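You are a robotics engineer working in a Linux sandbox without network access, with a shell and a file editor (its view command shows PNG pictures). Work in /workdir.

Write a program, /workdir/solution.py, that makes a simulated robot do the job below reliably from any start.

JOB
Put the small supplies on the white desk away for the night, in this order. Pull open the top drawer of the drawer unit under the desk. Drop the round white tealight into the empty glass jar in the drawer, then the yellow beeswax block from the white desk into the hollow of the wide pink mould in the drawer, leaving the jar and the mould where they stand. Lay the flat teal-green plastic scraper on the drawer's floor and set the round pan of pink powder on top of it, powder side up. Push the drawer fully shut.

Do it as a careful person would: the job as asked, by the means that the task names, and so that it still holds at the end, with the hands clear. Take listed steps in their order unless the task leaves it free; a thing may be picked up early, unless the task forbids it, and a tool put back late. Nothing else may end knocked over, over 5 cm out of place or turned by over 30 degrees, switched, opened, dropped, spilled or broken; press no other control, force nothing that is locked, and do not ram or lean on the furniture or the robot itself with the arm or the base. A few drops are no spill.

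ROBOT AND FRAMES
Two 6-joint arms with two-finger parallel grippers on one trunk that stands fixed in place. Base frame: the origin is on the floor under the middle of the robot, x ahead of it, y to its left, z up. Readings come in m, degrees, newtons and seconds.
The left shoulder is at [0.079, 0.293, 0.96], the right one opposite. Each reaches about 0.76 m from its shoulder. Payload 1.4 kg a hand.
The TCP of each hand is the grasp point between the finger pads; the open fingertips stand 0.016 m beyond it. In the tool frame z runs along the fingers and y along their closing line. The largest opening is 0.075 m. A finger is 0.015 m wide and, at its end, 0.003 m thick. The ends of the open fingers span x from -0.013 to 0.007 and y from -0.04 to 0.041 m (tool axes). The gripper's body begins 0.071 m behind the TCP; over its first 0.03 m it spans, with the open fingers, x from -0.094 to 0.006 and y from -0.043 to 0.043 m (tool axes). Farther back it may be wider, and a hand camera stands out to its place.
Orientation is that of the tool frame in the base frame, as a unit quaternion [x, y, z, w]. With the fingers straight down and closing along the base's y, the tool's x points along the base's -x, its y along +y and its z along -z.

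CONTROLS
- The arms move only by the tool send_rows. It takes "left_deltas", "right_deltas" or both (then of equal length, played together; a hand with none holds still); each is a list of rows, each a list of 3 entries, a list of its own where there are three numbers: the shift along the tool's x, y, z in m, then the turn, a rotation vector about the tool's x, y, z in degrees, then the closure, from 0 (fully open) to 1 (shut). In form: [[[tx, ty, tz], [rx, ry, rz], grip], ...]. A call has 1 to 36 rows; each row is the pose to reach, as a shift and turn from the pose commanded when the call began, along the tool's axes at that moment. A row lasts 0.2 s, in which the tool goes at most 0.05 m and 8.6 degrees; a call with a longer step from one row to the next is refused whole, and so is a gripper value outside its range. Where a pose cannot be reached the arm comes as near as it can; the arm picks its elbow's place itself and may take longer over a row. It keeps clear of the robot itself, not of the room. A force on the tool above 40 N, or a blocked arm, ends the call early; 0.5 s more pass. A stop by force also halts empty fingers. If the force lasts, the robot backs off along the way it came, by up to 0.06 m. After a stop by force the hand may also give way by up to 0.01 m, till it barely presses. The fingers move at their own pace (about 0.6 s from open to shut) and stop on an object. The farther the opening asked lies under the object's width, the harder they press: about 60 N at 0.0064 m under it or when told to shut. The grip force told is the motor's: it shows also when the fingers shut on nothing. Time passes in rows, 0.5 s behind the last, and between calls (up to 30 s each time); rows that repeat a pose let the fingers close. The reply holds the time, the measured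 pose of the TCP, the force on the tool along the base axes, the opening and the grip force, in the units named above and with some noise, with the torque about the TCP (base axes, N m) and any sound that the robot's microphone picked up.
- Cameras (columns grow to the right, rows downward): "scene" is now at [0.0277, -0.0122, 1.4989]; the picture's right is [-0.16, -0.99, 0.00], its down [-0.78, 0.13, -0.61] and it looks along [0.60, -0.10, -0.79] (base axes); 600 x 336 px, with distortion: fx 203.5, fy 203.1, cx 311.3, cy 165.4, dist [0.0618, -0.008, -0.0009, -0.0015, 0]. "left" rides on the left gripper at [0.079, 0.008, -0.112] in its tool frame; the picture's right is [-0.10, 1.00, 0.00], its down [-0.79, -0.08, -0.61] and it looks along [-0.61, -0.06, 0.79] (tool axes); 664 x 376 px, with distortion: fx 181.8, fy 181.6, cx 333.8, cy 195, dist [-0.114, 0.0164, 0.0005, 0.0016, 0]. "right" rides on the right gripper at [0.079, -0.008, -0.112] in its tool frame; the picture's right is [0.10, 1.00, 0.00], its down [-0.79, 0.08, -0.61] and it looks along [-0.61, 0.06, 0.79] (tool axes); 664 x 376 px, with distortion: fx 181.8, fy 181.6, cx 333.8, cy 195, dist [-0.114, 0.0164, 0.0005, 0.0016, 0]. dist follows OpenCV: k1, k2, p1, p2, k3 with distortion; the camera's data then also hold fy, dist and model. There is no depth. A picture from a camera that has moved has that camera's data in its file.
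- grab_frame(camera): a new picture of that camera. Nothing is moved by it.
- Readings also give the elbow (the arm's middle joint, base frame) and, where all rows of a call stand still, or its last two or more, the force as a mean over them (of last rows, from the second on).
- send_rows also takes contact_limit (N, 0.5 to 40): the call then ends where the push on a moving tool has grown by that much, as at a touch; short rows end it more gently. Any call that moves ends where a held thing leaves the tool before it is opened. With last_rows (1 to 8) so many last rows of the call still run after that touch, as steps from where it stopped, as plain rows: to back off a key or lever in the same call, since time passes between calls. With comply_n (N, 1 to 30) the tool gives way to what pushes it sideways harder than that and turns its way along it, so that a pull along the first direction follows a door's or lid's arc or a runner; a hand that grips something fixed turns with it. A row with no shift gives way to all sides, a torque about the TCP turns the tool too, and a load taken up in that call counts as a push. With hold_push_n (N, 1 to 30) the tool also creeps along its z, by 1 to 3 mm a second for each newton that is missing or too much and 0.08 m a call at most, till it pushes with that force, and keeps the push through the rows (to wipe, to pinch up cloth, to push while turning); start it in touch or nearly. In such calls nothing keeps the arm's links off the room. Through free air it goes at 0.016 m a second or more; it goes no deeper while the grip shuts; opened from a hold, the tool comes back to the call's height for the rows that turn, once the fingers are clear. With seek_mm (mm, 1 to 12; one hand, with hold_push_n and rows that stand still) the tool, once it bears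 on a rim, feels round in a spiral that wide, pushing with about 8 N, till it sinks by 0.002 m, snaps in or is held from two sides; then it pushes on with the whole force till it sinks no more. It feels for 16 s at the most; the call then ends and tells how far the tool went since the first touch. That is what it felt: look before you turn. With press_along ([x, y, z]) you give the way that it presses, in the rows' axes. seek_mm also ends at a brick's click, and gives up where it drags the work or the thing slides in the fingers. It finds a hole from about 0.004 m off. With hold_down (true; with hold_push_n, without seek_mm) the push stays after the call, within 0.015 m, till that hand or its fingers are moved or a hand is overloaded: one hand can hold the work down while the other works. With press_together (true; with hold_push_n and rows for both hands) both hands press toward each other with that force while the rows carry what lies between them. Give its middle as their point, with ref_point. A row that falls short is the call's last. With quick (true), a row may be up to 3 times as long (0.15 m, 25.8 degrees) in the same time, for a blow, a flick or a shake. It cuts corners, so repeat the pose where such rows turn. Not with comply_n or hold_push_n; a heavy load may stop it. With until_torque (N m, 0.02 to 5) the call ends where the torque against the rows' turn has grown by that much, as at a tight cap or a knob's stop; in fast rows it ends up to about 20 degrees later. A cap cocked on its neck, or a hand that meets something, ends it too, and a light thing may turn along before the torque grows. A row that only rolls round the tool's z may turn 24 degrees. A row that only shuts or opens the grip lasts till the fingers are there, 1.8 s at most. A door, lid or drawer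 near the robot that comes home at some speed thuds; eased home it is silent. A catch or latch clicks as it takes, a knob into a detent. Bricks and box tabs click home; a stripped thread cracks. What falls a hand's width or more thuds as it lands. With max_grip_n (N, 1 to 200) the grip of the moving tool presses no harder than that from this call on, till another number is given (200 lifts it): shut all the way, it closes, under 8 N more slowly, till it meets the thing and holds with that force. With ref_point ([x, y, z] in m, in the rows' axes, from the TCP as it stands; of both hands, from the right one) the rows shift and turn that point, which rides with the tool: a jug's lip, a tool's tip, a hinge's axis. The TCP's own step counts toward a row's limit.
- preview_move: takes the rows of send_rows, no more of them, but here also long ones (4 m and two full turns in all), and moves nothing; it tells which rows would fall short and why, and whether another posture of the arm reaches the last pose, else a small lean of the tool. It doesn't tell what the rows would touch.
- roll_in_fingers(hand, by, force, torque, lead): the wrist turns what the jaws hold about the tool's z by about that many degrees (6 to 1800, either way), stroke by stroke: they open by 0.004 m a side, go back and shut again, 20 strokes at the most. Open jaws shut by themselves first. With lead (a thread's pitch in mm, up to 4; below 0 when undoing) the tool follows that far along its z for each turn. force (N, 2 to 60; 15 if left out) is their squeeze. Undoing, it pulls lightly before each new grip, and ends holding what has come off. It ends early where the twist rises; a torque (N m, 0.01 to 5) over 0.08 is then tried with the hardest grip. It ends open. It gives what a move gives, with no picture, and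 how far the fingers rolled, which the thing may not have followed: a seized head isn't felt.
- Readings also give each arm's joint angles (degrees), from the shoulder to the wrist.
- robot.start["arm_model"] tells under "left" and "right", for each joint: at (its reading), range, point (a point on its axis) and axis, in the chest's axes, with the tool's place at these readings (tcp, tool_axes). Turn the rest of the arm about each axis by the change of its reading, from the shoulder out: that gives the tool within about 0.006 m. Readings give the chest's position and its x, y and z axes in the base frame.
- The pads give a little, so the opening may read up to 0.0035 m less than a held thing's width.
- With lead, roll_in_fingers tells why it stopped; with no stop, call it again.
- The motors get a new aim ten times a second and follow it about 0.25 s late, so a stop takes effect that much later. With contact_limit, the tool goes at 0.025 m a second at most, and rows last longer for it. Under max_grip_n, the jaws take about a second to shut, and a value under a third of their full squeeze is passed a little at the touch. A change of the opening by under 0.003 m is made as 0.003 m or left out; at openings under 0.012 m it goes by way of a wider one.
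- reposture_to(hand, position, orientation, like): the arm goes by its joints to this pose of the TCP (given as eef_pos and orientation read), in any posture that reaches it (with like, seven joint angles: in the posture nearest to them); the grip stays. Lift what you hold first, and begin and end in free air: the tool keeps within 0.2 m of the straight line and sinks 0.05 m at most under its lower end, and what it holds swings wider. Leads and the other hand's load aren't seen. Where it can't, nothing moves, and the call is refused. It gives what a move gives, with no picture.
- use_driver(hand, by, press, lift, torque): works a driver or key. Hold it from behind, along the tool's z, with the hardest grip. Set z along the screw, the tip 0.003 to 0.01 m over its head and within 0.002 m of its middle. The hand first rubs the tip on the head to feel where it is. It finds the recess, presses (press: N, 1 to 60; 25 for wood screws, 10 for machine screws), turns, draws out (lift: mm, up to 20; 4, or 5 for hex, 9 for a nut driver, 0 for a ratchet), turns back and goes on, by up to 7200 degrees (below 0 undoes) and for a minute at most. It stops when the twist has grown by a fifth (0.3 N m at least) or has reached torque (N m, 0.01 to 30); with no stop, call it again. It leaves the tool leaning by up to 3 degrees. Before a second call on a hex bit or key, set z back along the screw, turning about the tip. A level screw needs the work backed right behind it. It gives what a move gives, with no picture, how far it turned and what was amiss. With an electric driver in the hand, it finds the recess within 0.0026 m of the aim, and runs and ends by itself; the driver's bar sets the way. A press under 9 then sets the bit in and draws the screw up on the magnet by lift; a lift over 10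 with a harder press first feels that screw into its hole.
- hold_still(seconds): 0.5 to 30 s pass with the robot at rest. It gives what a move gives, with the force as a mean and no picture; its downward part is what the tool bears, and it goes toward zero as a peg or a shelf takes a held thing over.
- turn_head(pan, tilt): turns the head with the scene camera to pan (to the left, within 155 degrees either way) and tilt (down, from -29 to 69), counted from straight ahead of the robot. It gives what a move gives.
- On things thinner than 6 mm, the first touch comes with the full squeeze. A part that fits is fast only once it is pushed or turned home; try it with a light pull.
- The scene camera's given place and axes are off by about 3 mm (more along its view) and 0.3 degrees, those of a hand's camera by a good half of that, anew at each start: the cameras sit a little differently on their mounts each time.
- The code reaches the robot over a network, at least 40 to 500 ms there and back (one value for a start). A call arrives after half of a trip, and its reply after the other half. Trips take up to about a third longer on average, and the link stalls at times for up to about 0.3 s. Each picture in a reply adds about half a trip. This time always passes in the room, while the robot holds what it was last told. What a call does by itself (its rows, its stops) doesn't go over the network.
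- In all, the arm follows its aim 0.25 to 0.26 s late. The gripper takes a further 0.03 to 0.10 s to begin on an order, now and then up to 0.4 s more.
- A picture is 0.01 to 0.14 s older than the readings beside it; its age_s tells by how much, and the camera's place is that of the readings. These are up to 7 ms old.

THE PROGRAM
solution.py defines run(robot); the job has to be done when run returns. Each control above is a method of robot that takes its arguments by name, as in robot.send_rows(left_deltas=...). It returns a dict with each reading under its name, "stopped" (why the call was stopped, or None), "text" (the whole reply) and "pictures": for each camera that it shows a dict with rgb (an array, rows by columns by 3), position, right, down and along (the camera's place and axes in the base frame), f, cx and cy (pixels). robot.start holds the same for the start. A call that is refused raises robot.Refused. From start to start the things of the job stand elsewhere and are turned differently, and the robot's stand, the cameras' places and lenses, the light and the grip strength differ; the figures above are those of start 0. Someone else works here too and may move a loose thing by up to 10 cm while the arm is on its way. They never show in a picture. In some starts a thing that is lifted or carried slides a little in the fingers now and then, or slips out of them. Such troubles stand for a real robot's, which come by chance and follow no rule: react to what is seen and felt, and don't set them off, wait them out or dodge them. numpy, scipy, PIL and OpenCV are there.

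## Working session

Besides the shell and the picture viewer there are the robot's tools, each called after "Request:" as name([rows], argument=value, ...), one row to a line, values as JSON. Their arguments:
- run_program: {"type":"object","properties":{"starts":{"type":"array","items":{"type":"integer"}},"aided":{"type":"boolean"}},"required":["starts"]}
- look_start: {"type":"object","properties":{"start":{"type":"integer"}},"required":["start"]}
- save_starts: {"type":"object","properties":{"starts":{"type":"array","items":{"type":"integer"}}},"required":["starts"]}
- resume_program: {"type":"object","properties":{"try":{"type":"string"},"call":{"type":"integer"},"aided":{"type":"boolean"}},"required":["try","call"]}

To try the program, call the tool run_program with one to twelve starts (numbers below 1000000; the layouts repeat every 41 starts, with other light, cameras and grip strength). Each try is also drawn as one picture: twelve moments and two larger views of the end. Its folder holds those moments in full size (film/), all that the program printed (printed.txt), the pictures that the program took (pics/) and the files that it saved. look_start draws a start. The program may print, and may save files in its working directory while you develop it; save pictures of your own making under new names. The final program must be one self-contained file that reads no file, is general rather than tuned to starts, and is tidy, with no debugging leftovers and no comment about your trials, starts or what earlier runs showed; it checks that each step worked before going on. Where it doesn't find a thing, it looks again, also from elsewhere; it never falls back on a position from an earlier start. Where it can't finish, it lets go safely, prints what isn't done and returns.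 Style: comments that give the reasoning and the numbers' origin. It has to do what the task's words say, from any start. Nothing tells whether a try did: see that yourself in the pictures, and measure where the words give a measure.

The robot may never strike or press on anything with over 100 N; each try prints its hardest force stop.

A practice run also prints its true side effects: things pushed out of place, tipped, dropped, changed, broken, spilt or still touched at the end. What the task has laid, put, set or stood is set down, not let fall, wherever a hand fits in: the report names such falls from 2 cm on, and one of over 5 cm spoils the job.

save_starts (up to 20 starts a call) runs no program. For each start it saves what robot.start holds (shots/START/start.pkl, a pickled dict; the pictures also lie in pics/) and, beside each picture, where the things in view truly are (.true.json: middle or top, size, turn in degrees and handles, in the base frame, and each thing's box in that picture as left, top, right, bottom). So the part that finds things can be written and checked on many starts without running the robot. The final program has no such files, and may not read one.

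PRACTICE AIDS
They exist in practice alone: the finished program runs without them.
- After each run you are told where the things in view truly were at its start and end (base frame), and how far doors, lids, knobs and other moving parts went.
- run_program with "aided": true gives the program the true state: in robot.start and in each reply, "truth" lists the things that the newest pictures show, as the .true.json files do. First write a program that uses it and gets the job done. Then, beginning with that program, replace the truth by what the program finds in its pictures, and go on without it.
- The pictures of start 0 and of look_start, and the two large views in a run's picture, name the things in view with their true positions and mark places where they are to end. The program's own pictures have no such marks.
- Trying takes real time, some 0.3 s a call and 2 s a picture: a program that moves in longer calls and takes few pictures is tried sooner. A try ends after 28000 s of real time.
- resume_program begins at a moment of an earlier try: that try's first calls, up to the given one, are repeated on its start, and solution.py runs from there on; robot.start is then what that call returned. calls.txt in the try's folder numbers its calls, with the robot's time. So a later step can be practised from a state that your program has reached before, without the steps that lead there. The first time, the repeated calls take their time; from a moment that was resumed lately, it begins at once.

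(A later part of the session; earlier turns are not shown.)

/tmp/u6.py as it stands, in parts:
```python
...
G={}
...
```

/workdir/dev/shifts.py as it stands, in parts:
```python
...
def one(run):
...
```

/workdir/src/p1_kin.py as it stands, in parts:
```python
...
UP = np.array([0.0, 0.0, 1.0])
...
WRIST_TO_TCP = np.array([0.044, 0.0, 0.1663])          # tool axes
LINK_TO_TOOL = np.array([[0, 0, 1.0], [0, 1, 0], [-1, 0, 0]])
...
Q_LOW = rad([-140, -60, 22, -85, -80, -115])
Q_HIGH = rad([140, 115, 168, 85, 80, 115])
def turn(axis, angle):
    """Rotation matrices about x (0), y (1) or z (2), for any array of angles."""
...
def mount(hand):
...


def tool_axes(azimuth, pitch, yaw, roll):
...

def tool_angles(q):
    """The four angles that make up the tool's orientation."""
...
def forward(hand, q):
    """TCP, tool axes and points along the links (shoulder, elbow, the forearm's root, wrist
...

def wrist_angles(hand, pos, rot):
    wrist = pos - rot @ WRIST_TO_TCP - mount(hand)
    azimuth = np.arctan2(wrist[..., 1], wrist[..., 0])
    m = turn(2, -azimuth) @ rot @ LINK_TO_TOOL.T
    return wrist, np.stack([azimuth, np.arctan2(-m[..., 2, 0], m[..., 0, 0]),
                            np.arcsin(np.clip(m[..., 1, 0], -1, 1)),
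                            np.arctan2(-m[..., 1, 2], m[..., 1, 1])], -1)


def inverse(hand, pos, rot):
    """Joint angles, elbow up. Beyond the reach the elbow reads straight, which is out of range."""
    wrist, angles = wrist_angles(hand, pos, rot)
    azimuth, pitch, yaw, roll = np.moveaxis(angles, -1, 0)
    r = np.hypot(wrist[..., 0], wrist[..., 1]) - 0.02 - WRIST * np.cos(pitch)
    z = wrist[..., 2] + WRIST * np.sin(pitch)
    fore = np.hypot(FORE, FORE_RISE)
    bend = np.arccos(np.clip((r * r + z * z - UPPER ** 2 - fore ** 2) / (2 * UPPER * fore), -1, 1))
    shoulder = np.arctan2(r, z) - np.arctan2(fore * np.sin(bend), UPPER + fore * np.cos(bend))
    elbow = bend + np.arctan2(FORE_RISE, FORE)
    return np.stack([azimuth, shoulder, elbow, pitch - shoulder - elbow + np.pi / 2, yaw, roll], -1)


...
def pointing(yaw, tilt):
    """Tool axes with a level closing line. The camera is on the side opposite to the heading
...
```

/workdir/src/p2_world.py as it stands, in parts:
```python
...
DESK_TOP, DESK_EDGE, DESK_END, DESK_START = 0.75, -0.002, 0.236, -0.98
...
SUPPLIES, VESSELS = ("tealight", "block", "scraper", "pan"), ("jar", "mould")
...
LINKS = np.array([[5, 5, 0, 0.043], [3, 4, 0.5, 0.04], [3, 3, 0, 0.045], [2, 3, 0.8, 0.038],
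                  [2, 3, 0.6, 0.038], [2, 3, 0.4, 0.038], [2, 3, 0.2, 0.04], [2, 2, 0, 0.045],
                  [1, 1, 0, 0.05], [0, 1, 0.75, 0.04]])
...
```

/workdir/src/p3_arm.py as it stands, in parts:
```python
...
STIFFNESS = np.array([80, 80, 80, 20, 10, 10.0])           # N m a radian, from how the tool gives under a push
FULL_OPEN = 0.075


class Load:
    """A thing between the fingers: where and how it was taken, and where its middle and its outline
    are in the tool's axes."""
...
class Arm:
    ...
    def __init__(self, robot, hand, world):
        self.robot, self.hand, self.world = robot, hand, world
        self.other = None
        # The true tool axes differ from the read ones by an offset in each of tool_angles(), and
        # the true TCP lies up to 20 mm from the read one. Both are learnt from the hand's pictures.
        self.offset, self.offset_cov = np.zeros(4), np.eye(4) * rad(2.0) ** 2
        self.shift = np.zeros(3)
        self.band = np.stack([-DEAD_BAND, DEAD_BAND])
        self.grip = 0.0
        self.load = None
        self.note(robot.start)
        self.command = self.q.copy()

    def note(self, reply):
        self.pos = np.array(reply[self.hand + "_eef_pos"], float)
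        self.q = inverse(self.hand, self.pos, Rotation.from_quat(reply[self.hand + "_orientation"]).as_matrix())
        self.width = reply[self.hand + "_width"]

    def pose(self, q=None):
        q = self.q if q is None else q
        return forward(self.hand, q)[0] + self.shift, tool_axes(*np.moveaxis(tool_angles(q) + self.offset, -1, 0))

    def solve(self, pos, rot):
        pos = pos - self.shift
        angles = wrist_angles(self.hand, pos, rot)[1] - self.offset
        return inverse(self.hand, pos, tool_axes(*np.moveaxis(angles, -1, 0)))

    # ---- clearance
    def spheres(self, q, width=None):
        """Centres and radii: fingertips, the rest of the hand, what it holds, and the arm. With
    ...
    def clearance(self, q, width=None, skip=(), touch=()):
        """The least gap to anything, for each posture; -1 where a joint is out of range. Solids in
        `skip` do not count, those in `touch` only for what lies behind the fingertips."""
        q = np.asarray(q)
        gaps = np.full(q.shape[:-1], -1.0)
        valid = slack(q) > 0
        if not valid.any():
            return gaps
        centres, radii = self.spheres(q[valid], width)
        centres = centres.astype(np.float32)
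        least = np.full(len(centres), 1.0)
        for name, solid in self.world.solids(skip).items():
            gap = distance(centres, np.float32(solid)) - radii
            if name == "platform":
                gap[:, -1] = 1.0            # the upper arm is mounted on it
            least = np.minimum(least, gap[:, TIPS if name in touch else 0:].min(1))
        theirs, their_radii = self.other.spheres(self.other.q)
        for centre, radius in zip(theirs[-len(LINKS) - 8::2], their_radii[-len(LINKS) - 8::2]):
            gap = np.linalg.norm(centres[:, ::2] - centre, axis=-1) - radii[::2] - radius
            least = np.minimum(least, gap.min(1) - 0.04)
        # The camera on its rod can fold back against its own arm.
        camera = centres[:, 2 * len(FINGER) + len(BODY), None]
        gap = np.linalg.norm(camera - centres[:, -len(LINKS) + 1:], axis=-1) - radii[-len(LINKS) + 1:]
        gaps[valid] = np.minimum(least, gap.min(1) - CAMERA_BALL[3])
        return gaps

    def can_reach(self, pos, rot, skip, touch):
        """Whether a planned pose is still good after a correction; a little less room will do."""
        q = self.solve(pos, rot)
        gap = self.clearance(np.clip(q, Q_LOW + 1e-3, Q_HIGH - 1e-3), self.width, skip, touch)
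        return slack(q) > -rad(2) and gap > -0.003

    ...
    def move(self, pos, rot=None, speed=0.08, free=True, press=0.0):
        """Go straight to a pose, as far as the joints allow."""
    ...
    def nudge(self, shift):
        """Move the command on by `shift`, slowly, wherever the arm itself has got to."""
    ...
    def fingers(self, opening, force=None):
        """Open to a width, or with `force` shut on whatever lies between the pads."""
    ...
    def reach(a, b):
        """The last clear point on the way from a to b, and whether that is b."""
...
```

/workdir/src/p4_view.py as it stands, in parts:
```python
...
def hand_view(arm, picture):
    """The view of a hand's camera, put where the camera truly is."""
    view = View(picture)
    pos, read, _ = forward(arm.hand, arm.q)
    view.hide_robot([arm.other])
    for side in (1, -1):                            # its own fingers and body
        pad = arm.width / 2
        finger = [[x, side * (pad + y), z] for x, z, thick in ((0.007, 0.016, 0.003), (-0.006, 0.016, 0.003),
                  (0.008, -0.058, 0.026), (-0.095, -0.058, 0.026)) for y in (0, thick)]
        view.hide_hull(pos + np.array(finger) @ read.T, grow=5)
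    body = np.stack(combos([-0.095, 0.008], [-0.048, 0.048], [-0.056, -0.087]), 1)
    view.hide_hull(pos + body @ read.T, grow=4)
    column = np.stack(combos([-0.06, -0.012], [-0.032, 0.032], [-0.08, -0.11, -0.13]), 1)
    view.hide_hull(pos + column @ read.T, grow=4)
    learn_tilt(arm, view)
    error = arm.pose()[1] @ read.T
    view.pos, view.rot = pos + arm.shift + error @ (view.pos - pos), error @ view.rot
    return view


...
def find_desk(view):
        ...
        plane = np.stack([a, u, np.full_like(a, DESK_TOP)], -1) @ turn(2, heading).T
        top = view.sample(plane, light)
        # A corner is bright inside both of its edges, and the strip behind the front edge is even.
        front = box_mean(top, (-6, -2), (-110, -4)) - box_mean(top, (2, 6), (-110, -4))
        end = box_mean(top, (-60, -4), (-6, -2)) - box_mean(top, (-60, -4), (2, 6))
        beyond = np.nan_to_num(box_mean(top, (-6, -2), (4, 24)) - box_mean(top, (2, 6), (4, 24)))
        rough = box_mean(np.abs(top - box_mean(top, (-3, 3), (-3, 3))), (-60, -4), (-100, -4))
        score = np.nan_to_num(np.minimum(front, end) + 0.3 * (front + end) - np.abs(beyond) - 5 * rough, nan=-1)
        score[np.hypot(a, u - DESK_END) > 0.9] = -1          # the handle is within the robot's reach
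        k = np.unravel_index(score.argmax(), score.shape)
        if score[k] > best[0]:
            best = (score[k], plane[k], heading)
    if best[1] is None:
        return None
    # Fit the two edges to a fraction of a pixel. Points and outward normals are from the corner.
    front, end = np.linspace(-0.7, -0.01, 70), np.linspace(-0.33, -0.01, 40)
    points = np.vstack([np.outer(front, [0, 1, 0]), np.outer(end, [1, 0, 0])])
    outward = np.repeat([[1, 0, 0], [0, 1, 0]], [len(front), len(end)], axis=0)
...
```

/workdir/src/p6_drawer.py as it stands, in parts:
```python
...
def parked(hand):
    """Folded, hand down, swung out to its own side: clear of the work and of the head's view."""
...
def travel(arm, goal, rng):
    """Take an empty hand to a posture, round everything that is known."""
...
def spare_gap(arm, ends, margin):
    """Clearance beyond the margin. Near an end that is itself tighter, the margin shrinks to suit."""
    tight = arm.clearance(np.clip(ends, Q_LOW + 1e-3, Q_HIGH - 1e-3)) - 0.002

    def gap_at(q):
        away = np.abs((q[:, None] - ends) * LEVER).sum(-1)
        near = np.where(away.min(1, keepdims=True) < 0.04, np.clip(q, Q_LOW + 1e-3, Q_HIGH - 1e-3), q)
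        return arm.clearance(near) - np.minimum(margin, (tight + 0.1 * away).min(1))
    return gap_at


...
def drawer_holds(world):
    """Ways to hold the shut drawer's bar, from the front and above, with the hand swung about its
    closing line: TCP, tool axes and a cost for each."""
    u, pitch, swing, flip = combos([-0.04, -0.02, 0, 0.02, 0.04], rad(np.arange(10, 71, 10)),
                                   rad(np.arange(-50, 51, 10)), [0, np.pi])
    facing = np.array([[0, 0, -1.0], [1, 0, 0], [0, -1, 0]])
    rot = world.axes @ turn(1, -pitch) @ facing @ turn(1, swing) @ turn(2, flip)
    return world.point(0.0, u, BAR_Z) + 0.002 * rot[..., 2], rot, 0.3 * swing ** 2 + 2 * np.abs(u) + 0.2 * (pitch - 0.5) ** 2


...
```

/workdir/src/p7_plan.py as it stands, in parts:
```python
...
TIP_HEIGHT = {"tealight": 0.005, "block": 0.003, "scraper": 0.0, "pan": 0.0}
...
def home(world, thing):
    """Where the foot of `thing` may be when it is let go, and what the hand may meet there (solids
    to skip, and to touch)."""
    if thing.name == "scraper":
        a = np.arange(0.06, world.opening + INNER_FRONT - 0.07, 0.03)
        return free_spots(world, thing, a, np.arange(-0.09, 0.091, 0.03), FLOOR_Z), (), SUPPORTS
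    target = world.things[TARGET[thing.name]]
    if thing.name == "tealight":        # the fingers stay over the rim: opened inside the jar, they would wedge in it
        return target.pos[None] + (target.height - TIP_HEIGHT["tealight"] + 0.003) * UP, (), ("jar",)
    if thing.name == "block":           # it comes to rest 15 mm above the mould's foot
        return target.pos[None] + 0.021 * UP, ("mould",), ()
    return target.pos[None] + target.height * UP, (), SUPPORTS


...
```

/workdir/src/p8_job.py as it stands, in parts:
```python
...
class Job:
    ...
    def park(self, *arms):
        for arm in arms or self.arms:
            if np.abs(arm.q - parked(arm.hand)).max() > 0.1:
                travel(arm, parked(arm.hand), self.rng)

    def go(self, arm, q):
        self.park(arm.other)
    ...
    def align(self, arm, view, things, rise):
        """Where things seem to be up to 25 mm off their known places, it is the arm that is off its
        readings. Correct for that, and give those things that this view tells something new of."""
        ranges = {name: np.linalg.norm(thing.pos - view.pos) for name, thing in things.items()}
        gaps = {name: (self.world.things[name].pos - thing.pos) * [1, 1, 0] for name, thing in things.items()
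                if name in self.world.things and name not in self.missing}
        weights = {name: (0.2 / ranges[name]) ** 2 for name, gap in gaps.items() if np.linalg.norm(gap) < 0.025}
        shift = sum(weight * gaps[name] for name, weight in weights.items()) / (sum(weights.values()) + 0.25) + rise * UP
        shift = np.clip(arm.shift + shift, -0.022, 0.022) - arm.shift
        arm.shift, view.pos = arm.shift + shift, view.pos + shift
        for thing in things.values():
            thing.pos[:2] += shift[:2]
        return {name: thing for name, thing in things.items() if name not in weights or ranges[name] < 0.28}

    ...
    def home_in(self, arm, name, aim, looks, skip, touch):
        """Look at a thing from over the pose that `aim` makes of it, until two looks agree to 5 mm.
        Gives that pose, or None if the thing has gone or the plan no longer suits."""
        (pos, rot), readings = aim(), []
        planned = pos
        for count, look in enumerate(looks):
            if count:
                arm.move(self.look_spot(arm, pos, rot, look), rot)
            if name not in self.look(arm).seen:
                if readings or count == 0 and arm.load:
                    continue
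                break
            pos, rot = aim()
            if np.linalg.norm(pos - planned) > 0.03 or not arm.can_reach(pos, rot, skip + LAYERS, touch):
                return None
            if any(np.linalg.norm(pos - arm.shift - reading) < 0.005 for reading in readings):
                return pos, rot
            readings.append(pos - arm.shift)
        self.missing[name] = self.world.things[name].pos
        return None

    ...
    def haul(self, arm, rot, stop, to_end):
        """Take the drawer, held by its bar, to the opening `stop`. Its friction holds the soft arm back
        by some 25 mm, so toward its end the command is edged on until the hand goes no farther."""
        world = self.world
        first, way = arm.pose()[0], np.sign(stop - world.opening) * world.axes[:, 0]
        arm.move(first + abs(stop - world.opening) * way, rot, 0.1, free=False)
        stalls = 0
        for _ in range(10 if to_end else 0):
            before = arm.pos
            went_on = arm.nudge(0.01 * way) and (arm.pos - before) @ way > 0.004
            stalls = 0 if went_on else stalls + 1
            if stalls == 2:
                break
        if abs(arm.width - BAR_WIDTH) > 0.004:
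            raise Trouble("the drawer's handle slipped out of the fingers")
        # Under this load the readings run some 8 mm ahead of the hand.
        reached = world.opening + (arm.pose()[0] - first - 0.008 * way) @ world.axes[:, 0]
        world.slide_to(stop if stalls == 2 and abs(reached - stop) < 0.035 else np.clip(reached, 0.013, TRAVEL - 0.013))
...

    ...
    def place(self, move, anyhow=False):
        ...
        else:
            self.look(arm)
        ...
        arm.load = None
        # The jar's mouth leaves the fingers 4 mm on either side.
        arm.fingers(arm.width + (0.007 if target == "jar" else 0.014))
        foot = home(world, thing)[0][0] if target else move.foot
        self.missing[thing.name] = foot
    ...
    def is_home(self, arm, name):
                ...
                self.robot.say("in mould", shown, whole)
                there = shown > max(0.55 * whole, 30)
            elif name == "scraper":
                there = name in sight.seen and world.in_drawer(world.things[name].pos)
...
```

```bash
cd /workdir
python3 - <<'E'
import re
def sub(f,a,b,n=1):
    s=open(f).read();assert s.count(a)>=1,(f,a);assert n!=1 or s.count(a)==1,(f,a,s.count(a));open(f,'w').write(s.replace(a,b))
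f='src/p3_arm.py'
sub(f,'''FULL_OPEN = 0.075
''','''FULL_OPEN = 0.075
# How the offsets of the tool's four angles are shared among the joints, as fitted to hand pictures of
# known places: the pitch is mostly the wrist's.
SHARES = np.array([[1, 0, 0, 0, 0, 0], [0, 0, 0.15, 0.85, 0, 0], [0, 0, 0, 0, 1, 0], [0, 0, 0, 0, 0, 1]])
''')
sub(f,'''        # The true tool axes differ from the read ones by an offset in each of tool_angles(), and
        # the true TCP lies up to 20 mm from the read one. Both are learnt from the hand's pictures.
''','''        # The true tool axes differ from the read ones by an offset in each of tool_angles(). These
        # explain the TCP's error but for a shift of some mm. Both are learnt from the hand's pictures.
''')
sub(f,'''    def pose(self, q=None):
        q = self.q if q is None else q
        return forward(self.hand, q)[0] + self.shift, tool_axes(*np.moveaxis(tool_angles(q) + self.offset, -1, 0))

    def solve(self, pos, rot):
        pos = pos - self.shift
        angles = wrist_angles(self.hand, pos, rot)[1] - self.offset
        return inverse(self.hand, pos, tool_axes(*np.moveaxis(angles, -1, 0)))
''','''    def errors(self):
        """What has to be added to the joint readings, and then to the TCP. The readings' TCP is
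        right where the hand points down 0.41 m ahead of the arm's mount, a little over the desk."""
        bias = self.offset @ SHARES
        right = inverse(self.hand, mount(self.hand) + [0.41, 0, -0.18], pointing(0.0, 0.0))
        return bias, self.shift + forward(self.hand, right)[0] - forward(self.hand, right + bias)[0]

    def pose(self, q=None):
        bias, shift = self.errors()
        pos, rot, _ = forward(self.hand, (self.q if q is None else q) + bias)
        return pos + shift, rot

    def solve(self, pos, rot):
        bias, shift = self.errors()
        return inverse(self.hand, pos - shift, rot) - bias
''')
sub(f,'''        self.width = reply[self.hand + "_width"]
''','''        self.width, self.force = reply[self.hand + "_width"], np.array(reply[self.hand + "_force"])
''')
sub(f,'''        theirs, their_radii = self.other.spheres(self.other.q)
        for centre, radius in zip(theirs[-len(LINKS) - 8::2], their_radii[-len(LINKS) - 8::2]):
            gap = np.linalg.norm(centres[:, ::2] - centre, axis=-1) - radii[::2] - radius
            least = np.minimum(least, gap.min(1) - 0.04)
''','')
sub(f,'''        """The least gap to anything, for each posture; -1 where a joint is out of range. Solids in
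        `skip` do not count, those in `touch` only for what lies behind the fingertips."""''','''        """The least gap to anything but the other arm, for each posture; -1 where a joint is out of range.
        Solids in `skip` do not count, those in `touch` only for what lies behind the fingertips."""''')
sub(f,'''    def can_reach(self, pos''','''    def gap_to_other(self, q):
        """The gap to the other arm's hand and links, beyond 40 mm."""
        centres, radii = self.spheres(q)
        theirs, their_radii = (values[-len(LINKS) - 8::2] for values in self.other.spheres(self.other.q))
        return (np.linalg.norm(centres[:, ::2, None] - theirs, axis=-1) - radii[::2, None] - their_radii).min((1, 2)) - 0.04

    def can_reach(self, pos''')
f='src/p6_drawer.py'
sub(f,'''    tight = arm.clearance(np.clip(ends, Q_LOW + 1e-3, Q_HIGH - 1e-3)) - 0.002
''','''    def clearance(q):
        return np.minimum(arm.clearance(q), arm.gap_to_other(q))

    tight = clearance(np.clip(ends, Q_LOW + 1e-3, Q_HIGH - 1e-3)) - 0.002
''')
sub(f,"return arm.clearance(near) - np","return clearance(near) - np")
sub(f,'''    closing line: TCP, tool axes and a cost for each."""''','''    closing line: TCP, tool axes and a cost for each. The bar's posts stand 64 mm from its middle."""''')
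sub(f,"2 * np.abs(u)","8 * np.abs(u)")
f='src/p4_view.py'
sub(f,'''    error = arm.pose()[1] @ read.T
    view.pos, view.rot = pos + arm.shift + error @ (view.pos - pos), error @ view.rot
''','''    true_pos, true_rot = arm.pose()
    view.pos, view.rot = true_pos + true_rot @ read.T @ (view.pos - pos), true_rot @ read.T @ view.rot
''')
sub(f,'''        score[np.hypot(a, u - DESK_END) > 0.9] = -1          # the handle is within the robot's reach
''','''        # The handle faces the robot, and is ahead of it and within its reach.
        ahead = a * np.cos(heading) - (u - DESK_END) * np.sin(heading)
        score[(a > -0.03) | (ahead < 0.15) | (np.hypot(a, u - DESK_END) > 0.9)] = -1
''')
f='src/p1_kin.py'
sub(f,'''def wrist_angles(hand, pos, rot):
    wrist = pos - rot @ WRIST_TO_TCP - mount(hand)
    azimuth = np.arctan2(wrist[..., 1], wrist[..., 0])
    m = turn(2, -azimuth) @ rot @ LINK_TO_TOOL.T
    return wrist, np.stack([azimuth, np.arctan2(-m[..., 2, 0], m[..., 0, 0]),
                            np.arcsin(np.clip(m[..., 1, 0], -1, 1)),
                            np.arctan2(-m[..., 1, 2], m[..., 1, 1])], -1)


''','')
sub(f,'''    wrist, angles = wrist_angles(hand, pos, rot)
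    azimuth, pitch, yaw, roll = np.moveaxis(angles, -1, 0)
''','''    wrist = pos - rot @ WRIST_TO_TCP - mount(hand)
    azimuth = np.arctan2(wrist[..., 1], wrist[..., 0])
    m = turn(2, -azimuth) @ rot @ LINK_TO_TOOL.T
    pitch, roll = np.arctan2(-m[..., 2, 0], m[..., 0, 0]), np.arctan2(-m[..., 1, 2], m[..., 1, 1])
    yaw = np.arcsin(np.clip(m[..., 1, 0], -1, 1))
''')
f='src/p7_plan.py'
sub(f,'''    if thing.name == "block":           # it comes to rest 15 mm above the mould's foot
        return target.pos[None] + 0.021 * UP, ("mould",), ()
''','''    if thing.name == "block":           # likewise, with the tips level with the rim; it drops by 17 mm
        return target.pos[None] + (target.height - TIP_HEIGHT["block"]) * UP, ("mould",), ()
''')
f='src/p8_job.py'
sub(f,'''                travel(arm, parked(arm.hand), self.rng)
''','''                travel(arm, parked(arm.hand), self.rng)
                arm.shift = arm.shift / 2           # about half of it went with the posture
''')
sub(f,"up to 25 mm off","up to 20 mm off");sub(f,"np.linalg.norm(gap) < 0.025}","np.linalg.norm(gap) < 0.02}")
sub(f,'''            if any(np.linalg.norm(pos - arm.shift - reading) < 0.005 for reading in readings):
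                return pos, rot
            readings.append(pos - arm.shift)
''','''            reading = forward(arm.hand, arm.solve(pos, rot))[0]
            if any(np.linalg.norm(reading - earlier) < 0.005 for earlier in readings):
                return pos, rot
            readings.append(reading)
''')
sub(f,'''        by some 25 mm, so toward its end the command is edged on until the hand goes no farther."""''','''        by up to 25 mm, so toward its end the command is edged on until the hand goes no farther: twice
        in a row, or against 20 N (the runners take about 8)."""''')
sub(f,'''        arm.move(first + abs(stop - world.opening) * way, rot, 0.1, free=False)
        stalls = 0
        for _ in range(10 if to_end else 0):
            before = arm.pos
            went_on = arm.nudge(0.01 * way) and (arm.pos - before) @ way > 0.004
            stalls = 0 if went_on else stalls + 1
            if stalls == 2:
                break
''','''        arm.move(first + (abs(stop - world.opening) - 0.015 * to_end) * way, rot, 0.1, free=False)
        stalls = 0
        for _ in range(14 if to_end else 0):
            before = arm.pos
            went_on = arm.nudge(0.008 * way) and (arm.pos - before) @ way > 0.003
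            stalls = 0 if went_on else 2 if -arm.force @ way > 20 else stalls + 1
            if stalls == 2:
                break
''')
sub(f,'''        # The jar's mouth leaves the fingers 4 mm on either side.
        arm.fingers(arm.width + (0.007 if target == "jar" else 0.014))
''','''        # The jar's mouth leaves the fingers 4 mm on either side.
        arm.fingers(arm.width + (0.008 if target in VESSELS else 0.014))
''')
sub(f,'''                there = shown > max(0.55 * whole, 30)
''','''                there = shown > max(0.5 * whole, 30) and ("mould" in sight.seen or count >= 2)
''')
E
grep -n wrist_angles src/*; ./build.sh dev_a; python3 /tmp/t4.py 0 3 11 22
```

```text
0 -135 t r35/35 | b l50/50 | drags l 0.17 t30 | s l25/25 | p l25/25 0s
3 -135 t r40/40 | b r45/45 | drags l 0.25 t45 | s l35/35 | p-stage l45/45 | p r45/45 1s
11 -90 t l15/15 | b l40/40 | s l-10/-10 | p l5/5 0s
22 135 t l60/60 | b r50/55 | drags r 0.21 t40 | s r15/15 | p r40/40 1s
```

Request:
run_program(starts=[1,2,3,4,5,6,11,22], aided=true)

```text
start 1: the program ran to its end; ended at 411 s after 201 calls; force stops 1, the hardest at 40 N; side effects: none; picture: runs/014_start1/film.png
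truly, at the start (base frame, m): top drawer unit drawer middle [0.84, 0.232, 0.554], slid to 0.0 (shut 0.0, open 0.535); tealight middle [0.562, 0.32, 0.758], turned -30.0 degrees; yellow beeswax block middle [0.635, 0.086, 0.758], turned -100.0 degrees; green plastic wax scraper middle [0.658, 0.245, 0.753], turned -137.0 degrees; pan of pink mica middle [0.48, 0.24, 0.756], turned 4.0 degrees
truly, at the end (base frame, m): top drawer unit drawer middle [0.84, 0.232, 0.554], slid to 0.0 (shut 0.0, open 0.535)
truly, parts that move: top drawer unit drawer slides from 0 (shut) to 535 (open) mm: 0 at the start, 0 to 535 on the way, 0 at the end; middle drawer unit drawer slides from 0 (shut) to 535 (open) mm: 0 at the start, 0 to 0 on the way, 0 at the end; back wick peg jaw turns from 0 (shut) to 14 (open) degrees: -0 at the start, -0 to -0 on the way, -0 at the end; front wick peg jaw turns from 0 (shut) to 14 (open) degrees: -0 at the start, -0 to -0 on the way, -0 at the end; middle wick peg jaw turns from 0 (shut) to 14 (open) degrees: -0 at the start, -0 to -0 on the way, -0 at the end; dial turns from 0 (shut) to 355 (open) degrees: 0 at the start, 0 to 0 on the way, 0 at the end; fan rotor turns from 0 (shut) to 360 (open) degrees: 0 at the start, 0 to 0 on the way, 0 at the end; fan button slides from 0 (shut) to 2 (open) mm: -0 at the start, -0 to -0 on the way, -0 at the end

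start 2: the program ran to its end; ended at 449 s after 224 calls; force stops 0; side effects: none; picture: runs/014_start2/film.png
truly, at the start (base frame, m): top drawer unit drawer middle [0.769, 0.303, 0.554], slid to 0.0 (shut 0.0, open 0.535); tealight middle [0.553, 0.334, 0.758], turned 86.0 degrees; yellow beeswax block middle [0.616, 0.269, 0.758], turned 139.0 degrees; green plastic wax scraper middle [0.776, 0.323, 0.753], turned -46.0 degrees; pan of pink mica middle [0.46, 0.369, 0.756], turned -154.0 degrees
truly, at the end (base frame, m): top drawer unit drawer middle [0.769, 0.303, 0.554], slid to 0.0 (shut 0.0, open 0.535)
truly, parts that move: top drawer unit drawer slides from 0 (shut) to 535 (open) mm: 0 at the start, 0 to 535 on the way, 0 at the end; middle drawer unit drawer slides from 0 (shut) to 535 (open) mm: 0 at the start, 0 to 0 on the way, 0 at the end; back wick peg jaw turns from 0 (shut) to 14 (open) degrees: -0 at the start, -0 to -0 on the way, -0 at the end; middle wick peg jaw turns from 0 (shut) to 14 (open) degrees: -0 at the start, -0 to -0 on the way, -0 at the end; front wick peg jaw turns from 0 (shut) to 14 (open) degrees: -0 at the start, -0 to -0 on the way, -0 at the end; dial turns from 0 (shut) to 355 (open) degrees: 0 at the start, 0 to 0 on the way, 0 at the end; wick case lid turns from 0 (shut) to 125 (open) degrees: -0 at the start, -0 to -0 on the way, -0 at the end; fan button slides from 0 (shut) to 2 (open) mm: -0 at the start, -0 to -0 on the way, -0 at the end

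start 3: the program ran to its end; ended at 527 s after 303 calls; force stops 0; side effects: none; picture: runs/014_start3/film.png
truly, at the start (base frame, m): top drawer unit drawer middle [0.84, 0.161, 0.554], slid to 0.0 (shut 0.0, open 0.535); tealight middle [0.54, 0.112, 0.758], turned 133.0 degrees; yellow beeswax block middle [0.607, 0.051, 0.758], turned 131.0 degrees; green plastic wax scraper middle [0.72, 0.048, 0.753], turned -96.0 degrees; pan of pink mica middle [0.717, 0.256, 0.756], turned 129.0 degrees
truly, at the end (base frame, m): top drawer unit drawer middle [0.502, -0.176, 0.554], slid to 0.4775 (shut 0.0, open 0.535); tealight middle [0.514, -0.184, 0.553], turned 102.0 degrees; spare candle jar middle [0.517, -0.183, 0.571], turned 59.0 degrees; yellow beeswax block middle [0.602, 0.003, 0.56], turned 150.0 degrees; flat pink lotus mould middle [0.603, 0.003, 0.555], turned 124.0 degrees; green plastic wax scraper middle [0.475, -0.081, 0.541], turned 134.0 degrees; top drawer unit drawer inside top [0.548, -0.13, 0.537], turned -45.0 degrees; pan of pink mica middle [0.475, -0.079, 0.55], turned 86.0 degrees; wooden wick peg middle [0.323, -0.194, 0.542], turned -45.0 degrees; front wick peg jaw middle [0.331, -0.191, 0.542], turned to -0.0 degrees (shut 0.0, open 14.0); wooden wick peg middle [0.346, -0.172, 0.542], turned -42.0 degrees; middle wick peg jaw middle [0.354, -0.168, 0.542], turned to -0.0 degrees (shut 0.0, open 14.0); wooden wick peg middle [0.368, -0.149, 0.542], turned -39.0 degrees; back wick peg jaw middle [0.376, -0.145, 0.542], turned to -0.0 degrees (shut 0.0, open 14.0)
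truly, parts that move: top drawer unit drawer slides from 0 (shut) to 535 (open) mm: 0 at the start, 0 to 535 on the way, 477.5 at the end; middle drawer unit drawer slides from 0 (shut) to 535 (open) mm: 0 at the start, 0 to 0 on the way, 0 at the end; back wick peg jaw turns from 0 (shut) to 14 (open) degrees: -0 at the start, -0 to -0 on the way, -0 at the end; middle wick peg jaw turns from 0 (shut) to 14 (open) degrees: -0 at the start, -0 to -0 on the way, -0 at the end; front wick peg jaw turns from 0 (shut) to 14 (open) degrees: -0 at the start, -0 to -0 on the way, -0 at the end; dial turns from 0 (shut) to 355 (open) degrees: 0 at the start, 0 to 0 on the way, 0 at the end; wick case lid turns from 0 (shut) to 125 (open) degrees: -0 at the start, -0 to -0 on the way, -0 at the end
Stopped because the drawer does not go all the way. Not done: push the drawer shut.

start 4: the program ran to its end; ended at 493 s after 285 calls; force stops 0; side effects: none; picture: runs/014_start4/film.png
truly, at the start (base frame, m): top drawer unit drawer middle [0.84, 0.161, 0.554], slid to 0.0 (shut 0.0, open 0.535); tealight middle [0.498, 0.17, 0.758], turned 149.0 degrees; yellow beeswax block middle [0.687, -0.031, 0.758], turned 59.0 degrees; green plastic wax scraper middle [0.757, 0.233, 0.753], turned 122.0 degrees; pan of pink mica middle [0.461, 0.232, 0.756], turned 58.0 degrees; warming plate middle [0.512, 0.743, 0.804], turned -43.0 degrees
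truly, at the end (base frame, m): top drawer unit drawer middle [0.491, -0.188, 0.554], slid to 0.4936 (shut 0.0, open 0.535); tealight middle [0.538, -0.248, 0.553], turned 59.0 degrees; spare candle jar middle [0.54, -0.248, 0.571], turned 76.0 degrees; yellow beeswax block middle [0.512, -0.026, 0.56], turned 60.0 degrees; flat pink lotus mould middle [0.511, -0.025, 0.555], turned 136.0 degrees; green plastic wax scraper middle [0.449, -0.18, 0.541], turned -151.0 degrees; top drawer unit drawer inside top [0.537, -0.142, 0.537], turned -45.0 degrees; pan of pink mica middle [0.451, -0.182, 0.55], turned 57.0 degrees
truly, parts that move: top drawer unit drawer slides from 0 (shut) to 535 (open) mm: 0 at the start, 0 to 535 on the way, 493.6 at the end; middle drawer unit drawer slides from 0 (shut) to 535 (open) mm: 0 at the start, 0 to 0 on the way, 0 at the end; back wick peg jaw turns from 0 (shut) to 14 (open) degrees: -0 at the start, -0 to -0 on the way, -0 at the end; middle wick peg jaw turns from 0 (shut) to 14 (open) degrees: -0 at the start, -0 to -0 on the way, -0 at the end; front wick peg jaw turns from 0 (shut) to 14 (open) degrees: -0 at the start, -0 to -0 on the way, -0 at the end; dial turns from 0 (shut) to 355 (open) degrees: 0 at the start, 0 to 0 on the way, 0 at the end; wick case lid turns from 0 (shut) to 125 (open) degrees: -0 at the start, -0 to -0 on the way, -0 at the end; fan rotor turns from 0 (shut) to 360 (open) degrees: 0 at the start, 0 to 0 on the way, 0 at the end
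Stopped because the drawer does not go all the way. Not done: push the drawer shut.

start 5: the program ran to its end; ended at 382 s after 208 calls; force stops 1, the hardest at 40 N; side effects: none; picture: runs/014_start5/film.png
truly, at the start (base frame, m): top drawer unit drawer middle [0.48, 0.608, 0.554], slid to 0.0 (shut 0.0, open 0.535); tealight middle [0.464, 0.506, 0.758], turned 47.0 degrees; yellow beeswax block middle [0.433, 0.412, 0.758], turned -14.0 degrees; green plastic wax scraper middle [0.573, 0.526, 0.753], turned -23.0 degrees; pan of pink mica middle [0.292, 0.6, 0.756], turned -105.0 degrees
truly, at the end (base frame, m): top drawer unit drawer middle [0.48, 0.608, 0.554], slid to -0.0 (shut 0.0, open 0.535); blue hand fan middle [0.053, 0.825, 0.768], turned 16.0 degrees; warming plate middle [-0.163, 0.788, 0.804], turned 2.0 degrees; warming plate cord middle [0.34, 0.699, 0.757]
truly, parts that move: top drawer unit drawer slides from 0 (shut) to 535 (open) mm: 0 at the start, 0 to 535 on the way, -0 at the end; middle drawer unit drawer slides from 0 (shut) to 535 (open) mm: 0 at the start, 0 to 0 on the way, 0 at the end; back wick peg jaw turns from 0 (shut) to 14 (open) degrees: -0 at the start, -0 to -0 on the way, -0 at the end; middle wick peg jaw turns from 0 (shut) to 14 (open) degrees: -0 at the start, -0 to -0 on the way, -0 at the end; front wick peg jaw turns from 0 (shut) to 14 (open) degrees: -0 at the start, -0 to -0 on the way, -0 at the end; dial turns from 0 (shut) to 355 (open) degrees: 0 at the start, 0 to 0 on the way, 0 at the end; wick case lid turns from 0 (shut) to 125 (open) degrees: -0 at the start, -0 to -0 on the way, -0 at the end

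start 6: the program ran to its end; ended at 547 s after 250 calls; force stops 1, the hardest at 40 N; side effects: none; picture: runs/014_start6/film.png
truly, at the start (base frame, m): top drawer unit drawer middle [0.84, 0.161, 0.554], slid to 0.0 (shut 0.0, open 0.535); tealight middle [0.578, 0.087, 0.758], turned -166.0 degrees; yellow beeswax block middle [0.638, 0.214, 0.758], turned -57.0 degrees; green plastic wax scraper middle [0.672, 0.337, 0.753], turned 51.0 degrees; pan of pink mica middle [0.411, 0.305, 0.756], turned -52.0 degrees
truly, at the end (base frame, m): top drawer unit drawer middle [0.84, 0.161, 0.554], slid to 0.0004 (shut 0.0, open 0.535); tealight middle [0.89, 0.1, 0.553], turned 172.0 degrees; spare candle jar middle [0.893, 0.101, 0.571], turned 31.0 degrees; yellow beeswax block middle [0.983, 0.294, 0.56], turned -1.0 degrees; flat pink lotus mould middle [0.983, 0.295, 0.555], turned -137.0 degrees; green plastic wax scraper middle [0.834, 0.271, 0.541], turned -44.0 degrees; pan of pink mica middle [0.833, 0.27, 0.55], turned -98.0 degrees
truly, parts that move: top drawer unit drawer slides from 0 (shut) to 535 (open) mm: 0 at the start, 0 to 535 on the way, 0.4 at the end; middle drawer unit drawer slides from 0 (shut) to 535 (open) mm: 0 at the start, 0 to 0 on the way, 0 at the end; back wick peg jaw turns from 0 (shut) to 14 (open) degrees: -0 at the start, -0 to -0 on the way, -0 at the end; middle wick peg jaw turns from 0 (shut) to 14 (open) degrees: -0 at the start, -0 to -0 on the way, -0 at the end; front wick peg jaw turns from 0 (shut) to 14 (open) degrees: -0 at the start, -0 to -0 on the way, -0 at the end; dial turns from 0 (shut) to 355 (open) degrees: 0 at the start, 0 to 0 on the way, 0 at the end; fan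 rotor turns from 0 (shut) to 360 (open) degrees: 0 at the start, 0 to 0 on the way, 0 at the end; wick case lid turns from 0 (shut) to 125 (open) degrees: -0 at the start, -0 to -0 on the way, -0 at the end

start 11: the program ran to its end; ended at 193 s after 102 calls; force stops 0; side effects: none; picture: runs/014_start11/film.png
truly, at the start (base frame, m): top drawer unit drawer middle [0.43, 0.508, 0.554], slid to 0.0 (shut 0.0, open 0.535); tealight middle [0.367, 0.367, 0.758], turned -106.0 degrees; yellow beeswax block middle [0.5, 0.353, 0.758], turned 64.0 degrees; green plastic wax scraper middle [0.186, 0.462, 0.753], turned 137.0 degrees; pan of pink mica middle [0.235, 0.374, 0.756], turned 20.0 degrees; red glue tape roller middle [0.457, 0.46, 0.758], turned 0.0 degrees; warming plate cord middle [0.29, 0.599, 0.757]
truly, at the end (base frame, m): top drawer unit drawer middle [0.43, -0.027, 0.554], slid to 0.535 (shut 0.0, open 0.535); tealight middle [0.495, 0.136, 0.553], turned -106.0 degrees; spare candle jar middle [0.493, 0.137, 0.571], turned -94.0 degrees; yellow beeswax block middle [0.382, 0.051, 0.56], turned -1.0 degrees; flat pink lotus mould middle [0.38, 0.052, 0.555], turned 177.0 degrees; green plastic wax scraper middle [0.186, 0.462, 0.753], turned 137.0 degrees; top drawer unit drawer inside top [0.43, 0.038, 0.537], turned 0.0 degrees; pan of pink mica middle [0.235, 0.374, 0.756], turned 20.0 degrees; blue hand fan middle [0.003, 0.725, 0.768], turned 16.0 degrees; fan rotor middle [-0.011, 0.773, 0.768], turned to 0.0 degrees (shut 0.0, open 360.0); warming plate cord middle [0.29, 0.599, 0.757]; warming plate middle [-0.213, 0.688, 0.804], turned 2.0 degrees
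truly, parts that move: top drawer unit drawer slides from 0 (shut) to 535 (open) mm: 0 at the start, 0 to 535 on the way, 535 at the end; fan rotor turns from 0 (shut) to 360 (open) degrees: 0 at the start, 0 to 0 on the way, 0 at the end; middle drawer unit drawer slides from 0 (shut) to 535 (open) mm: 0 at the start, 0 to 0 on the way, 0 at the end; back wick peg jaw turns from 0 (shut) to 14 (open) degrees: -0 at the start, -0 to -0 on the way, -0 at the end; middle wick peg jaw turns from 0 (shut) to 14 (open) degrees: -0 at the start, -0 to -0 on the way, -0 at the end; front wick peg jaw turns from 0 (shut) to 14 (open) degrees: -0 at the start, -0 to -0 on the way, -0 at the end; dial turns from 0 (shut) to 355 (open) degrees: 0 at the start, 0 to 0 on the way, 0 at the end; wick case lid turns from 0 (shut) to 125 (open) degrees: -0 at the start, -0 to -0 on the way, -0 at the end
Stopped because the left arm finds no clear way. Not done: lay the scraper in the drawer; set the pan on the scraper; push the drawer shut.

start 22: the program ran to its end; ended at 616 s after 328 calls; force stops 0; side effects: none; picture: runs/014_start22/film.png
truly, at the start (base frame, m): top drawer unit drawer middle [0.798, -0.204, 0.554], slid to 0.0 (shut 0.0, open 0.535); tealight middle [0.733, 0.04, 0.758], turned 121.0 degrees; yellow beeswax block middle [0.572, -0.238, 0.758], turned 162.0 degrees; green plastic wax scraper middle [0.732, -0.114, 0.753], turned 177.0 degrees; pan of pink mica middle [0.651, -0.041, 0.756], turned 54.0 degrees
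truly, at the end (base frame, m): top drawer unit drawer middle [0.431, 0.163, 0.554], slid to 0.5187 (shut 0.0, open 0.535); tealight middle [0.471, -0.061, 0.553], turned 122.0 degrees; spare candle jar middle [0.475, -0.058, 0.571], turned 37.0 degrees; yellow beeswax block middle [0.611, 0.071, 0.56], turned 179.0 degrees; flat pink lotus mould middle [0.613, 0.072, 0.555], turned -123.0 degrees; green plastic wax scraper middle [0.362, 0.139, 0.541], turned -60.0 degrees; top drawer unit drawer inside top [0.477, 0.117, 0.537], turned -135.0 degrees; pan of pink mica middle [0.363, 0.139, 0.55], turned 158.0 degrees
truly, parts that move: top drawer unit drawer slides from 0 (shut) to 535 (open) mm: 0 at the start, 0 to 535 on the way, 518.7 at the end; middle drawer unit drawer slides from 0 (shut) to 535 (open) mm: 0 at the start, 0 to 0 on the way, 0 at the end; middle wick peg jaw turns from 0 (shut) to 14 (open) degrees: -0 at the start, -0 to -0 on the way, -0 at the end; front wick peg jaw turns from 0 (shut) to 14 (open) degrees: -0 at the start, -0 to -0 on the way, -0 at the end; back wick peg jaw turns from 0 (shut) to 14 (open) degrees: -0 at the start, -0 to -0 on the way, -0 at the end; dial turns from 0 (shut) to 355 (open) degrees: 0 at the start, 0 to 0 on the way, 0 at the end
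Stopped because the drawer does not go all the way. Not done: push the drawer shut.
```

```bash
cd /workdir; python3 dev/judge.py 014; for s in 3 4 22; do echo == $s; grep -v '^  #' runs/014_start$s/trace.txt | grep -A30 'on scraper' | cut -c1-150 | head -14; done; echo == 11; tail -22 runs/014_start11/trace.txt | cut -c1-220
```

```text
014_start1 hd-135 t408 tea 4 z0.544 t0|blk 3 z0.552 t0|scr z0.537|pan 2 z0.544 t0 |mv j0 m0 r0 |dr 0.0000 F22 moves 5 drags 0 slips 0 J [-0.25  0.08] M [-0.44 -0.05] 
014_start2 hd-135 t0 tea 8 z0.544 t0|blk 7 z0.552 t0|scr z0.537|pan 3 z0.544 t0 |mv j0 m1 r0 |dr 0.0000 F23 moves 4 drags 1 slips 0 J [-0.5   0.03] M [-0.35  0.06] 
014_start3 hd-135 t525 tea 3 z0.544 t0|blk 1 z0.552 t0|scr z0.537|pan 2 z0.544 t0 |mv j1 m1 r0 |dr 0.4775 F24 moves 5 drags 1 slips 0 J [-0.28  0.01] M [-0.47 -0.06] Stopped because the drawer does not go all the way. Not done: push the
014_start4 hd-135 t489 tea 2 z0.544 t0|blk 1 z0.552 t0|scr z0.537|pan 3 z0.544 t0 |mv j0 m0 r0 |dr 0.4936 F26 moves 6 drags 1 slips 0 J [-0.27  0.08] M [-0.41 -0.1 ] Stopped because the drawer does not go all the way. Not done: push the
014_start5 hd-90 t0 tea 5 z0.544 t0|blk 4 z0.552 t0|scr z0.537|pan 1 z0.544 t0 |mv j0 m0 r0 |dr -0.0000 F21 moves 5 drags 0 slips 0 J [-0.37  0.1 ] M [-0.5  -0.03] 
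014_start6 hd-135 t0 tea 3 z0.544 t0|blk 1 z0.552 t0|scr z0.537|pan 1 z0.544 t0 |mv j0 m0 r0 |dr 0.0004 F28 moves 6 drags 0 slips 0 J [-0.27  0.08] M [-0.47  0.01] 
014_start11 hd-90 t192 tea 2 z0.544 t0|blk 2 z0.552 t0|scr z0.750|pan 101 z0.750 t0 |mv j1 m0 r0 |dr 0.5350 F15 moves 3 drags 0 slips 0 J [-0.44  0.06] M [-0.36 -0.05] Stopped because the left arm finds no clear way. Not done: lay the scr
014_start22 hd135 t614 tea 5 z0.544 t0|blk 2 z0.552 t0|scr z0.537|pan 1 z0.544 t0 |mv j1 m1 r0 |dr 0.5187 F24 moves 6 drags 1 slips 0 J [-0.46  0.13] M [-0.47 -0.06] Stopped because the drawer does not go all the way. Not done: push the
== 3
on scraper 0.0009577034979773187
slide right [ 0.2442 -0.3905  0.5687] [ 0.6557  0.4116 -0.633 ] 0.0
held 0.0111 [ 0.0064  0.0064 -0.003 ] [ 0.0003 -0.0021 -0.0016]
!! 223  ["right hand out of reach, approached as far as the arm can: row 6 (row 6: the arm would meet the robot's body; short by 0.007 m and 0.0 degre
!! 224  ["right hand out of reach, approached as far as the arm can: row 2 (row 2: the arm would meet the robot's body; short by 0.005 m and 0.0 degre
!! 225  ["right hand out of reach, approached as far as the arm can: row 2 (row 2: the arm would meet the robot's body; short by 0.005 m and 0.0 degre
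opening 0.5053290812749613 0.5053290812749613 2 0.0111
drift -0.0005003350145011329
slide right [ 0.2651 -0.3694  0.5687] [ 0.6557  0.4116 -0.633 ] 0.0
held 0.0111 [0.0106 0.0106 0.    ] [-0.0009  0.0003 -0.002 ]
!! 238  ["right hand out of reach, approached as far as the arm can: row 2 (row 2: the arm would meet the robot's body; short by 0.005 m and 0.0 degre
!! 239  ["right hand out of reach, approached as far as the arm can: row 2 (row 2: the arm would meet the robot's body; short by 0.005 m and 0.0 degre
!! 240  ["right hand out of reach, approached as far as the arm can: row 2 (row 2: the arm would meet the robot's body; short by 0.005 m and 0.0 degre
opening 0.5098887001261435 0.5098887001261435 2 0.0111
== 4
on scraper 0.006360133737333075
slide right [ 0.2384 -0.3877  0.5687] [ 0.6573  0.409  -0.633 ] 0.0
held 0.0107 [ 0.0074  0.0074 -0.003 ] [ 0.0002 -0.0008 -0.0017]
!! 208  ["right hand out of reach, approached as far as the arm can: row 6 (row 6: the arm would meet the robot's body; short by 0.005 m and 0.0 degre
!! 209  ["right hand out of reach, approached as far as the arm can: row 2 (row 2: the arm would meet the robot's body; short by 0.005 m and 0.0 degre
!! 210  ["right hand out of reach, approached as far as the arm can: row 2 (row 2: the arm would meet the robot's body; short by 0.005 m and 0.0 degre
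opening 0.5044521006444468 0.5044521006444468 2 0.0107
drift 0.007411576058398979
slide right [ 0.2601 -0.3662  0.5687] [ 0.6573  0.409  -0.633 ] 0.0
held 0.0111 [0.0106 0.0106 0.    ] [ 0.0002 -0.0008 -0.0015]
!! 222  ["right hand out of reach, approached as far as the arm can: row 2 (row 2: the arm would meet the robot's body; short by 0.01 m and 0.0 degree
!! 223  ["right hand out of reach, approached as far as the arm can: row 2 (row 2: the arm would meet the robot's body; short by 0.004 m and 0.0 degre
!! 224  ["right hand out of reach, approached as far as the arm can: row 2 (row 2: the arm would meet the robot's body; short by 0.005 m and 0.0 degre
opening 0.5112771646892187 0.5112771646892187 2 0.0111
== 22
on scraper 0.0012974072424638094
slide left [0.2164 0.3756 0.5687] [ 0.6566 -0.41   -0.633 ] 0.0
held 0.0118 [ 0.0011 -0.0011  0.0015] [ 0.0009  0.0027 -0.0036]
!! 245  ["left hand out of reach, approached as far as the arm can: row 4 (row 4: the arm would meet the robot's body; short by 0.009 m and 0.0 degree
!! 246  ["left hand out of reach, approached as far as the arm can: row 2 (row 2: the arm would meet the robot's body; short by 0.005 m and 0.0 degree
!! 247  ["left hand out of reach, approached as far as the arm can: row 2 (row 2: the arm would meet the robot's body; short by 0.005 m and 0.0 degree
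opening 0.522 0.5289640499121369 2 0.0118
drift -0.005262380600754832
slide left [0.2256 0.3664 0.5687] [ 0.6566 -0.41   -0.633 ] 0.0
held 0.011 [ 0.0074 -0.0074 -0.003 ] [ 0.0014  0.0029 -0.0049]
!! 261  ["left hand out of reach, approached as far as the arm can: row 1 (row 1: the arm would meet the robot's body; short by 0.006 m and 1.0 degree
!! 262  ["left hand out of reach, approached as far as the arm can: row 1 (row 1: the arm would meet the robot's body; short by 0.003 m and 0.0 degree
!! 263  ["left hand out of reach, approached as far as the arm can: row 2 (row 2: the arm would meet the robot's body; short by 0.006 m and 0.0 degree
opening 0.522 0.5300036259134767 2 0.011
== 11
L89 head jar[5,-4] mou[3,-6] pan[0,-3] rol peg  0.3s
  #90 175.5 l n=3 [0.0693, 0.5277, 1.0244] F[0.8, -0.4, -1.6] w=0.075 g=0.1  
  #91 178.6 l n=12 [0.3508, 0.43, 0.8773] F[-4.2, -3.7, -0.5] w=0.075 g=0.2  
  #92 grab_frame {'camera': 'left'} 
L92 l scr[-5,-2] pan[-3,-2] rol peg sh[ 4 -1 -1] 0.2s
move scraper left [ 35.      35.     136.6882   0.    ] [ 0.4952 -0.0456  0.537 ] True
  #93 180.2 l n=3 [0.3509, 0.4298, 0.877] F[-2.2, -1.1, 0.1] w=0.075 g=0.0  
  #94 183.2 l n=13 [0.2081, 0.4521, 0.8199] F[1.4, 0.6, 0.1] w=0.075 g=0.0  ["left hand out of reach, approached as far as the arm can: row 12 (row 12: the arm would meet the robot's body; short by 0.011 m and 4.0 degree
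!! 94  ["left hand out of reach, approached as far as the arm can: row 12 (row 12: the arm would meet the robot's body; short by 0.011 m and 4.0 degrees)"]
  #95 184.0 l n=4 [0.2079, 0.4528, 0.8199] F[2.1, 0.6, -0.4] w=0.075 g=0.1  ["left hand out of reach, approached as far as the arm can: row 1 (row 1: the arm would meet the robot's body; short by 0.003 m and 2.0 degrees)
!! 95  ["left hand out of reach, approached as far as the arm can: row 1 (row 1: the arm would meet the robot's body; short by 0.003 m and 2.0 degrees)"]
  #96 184.8 l n=3 [0.2078, 0.4528, 0.8199] F[2.9, 0.3, -0.7] w=0.075 g=0.1  ["left hand out of reach, approached as far as the arm can: row 1 (row 1: the arm would meet the robot's body; short by 0.005 m and 2.0 degrees)
!! 96  ["left hand out of reach, approached as far as the arm can: row 1 (row 1: the arm would meet the robot's body; short by 0.005 m and 2.0 degrees)"]
  #97 185.6 l n=3 [0.2078, 0.4528, 0.8199] F[2.0, 0.2, -1.0] w=0.075 g=0.1  ["left hand out of reach, approached as far as the arm can: row 1 (row 1: the arm would meet the robot's body; short by 0.005 m and 2.0 degrees)
!! 97  ["left hand out of reach, approached as far as the arm can: row 1 (row 1: the arm would meet the robot's body; short by 0.005 m and 2.0 degrees)"]
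  #98 186.3 l n=3 [0.2078, 0.4528, 0.8199] F[2.1, 0.7, -1.3] w=0.075 g=0.0  ["left hand out of reach, approached as far as the arm can: row 1 (row 1: the arm would meet the robot's body; short by 0.005 m and 2.0 degrees)
!! 98  ["left hand out of reach, approached as far as the arm can: row 1 (row 1: the arm would meet the robot's body; short by 0.005 m and 2.0 degrees)"]
  #99 187.1 l n=3 [0.2078, 0.4528, 0.8199] F[1.9, 1.3, -0.5] w=0.075 g=0.1  ["left hand out of reach, approached as far as the arm can: row 1 (row 1: the arm would meet the robot's body; short by 0.005 m and 2.0 degrees)
!! 99  ["left hand out of reach, approached as far as the arm can: row 1 (row 1: the arm would meet the robot's body; short by 0.005 m and 2.0 degrees)"]
  #100 188.3 l n=3 [0.2077, 0.4528, 0.8199] F[2.3, 2.0, -1.6] w=0.075 g=0.2  
  #101 192.0 l n=15 [0.0662, 0.5284, 1.029] F[1.4, -1.1, -3.6] w=0.075 g=0.1  
  #102 193.1 r n=3 [0.0667, -0.5272, 1.025] F[-0.4, -1.6, -0.7] w=0.0748 g=0.0  
```

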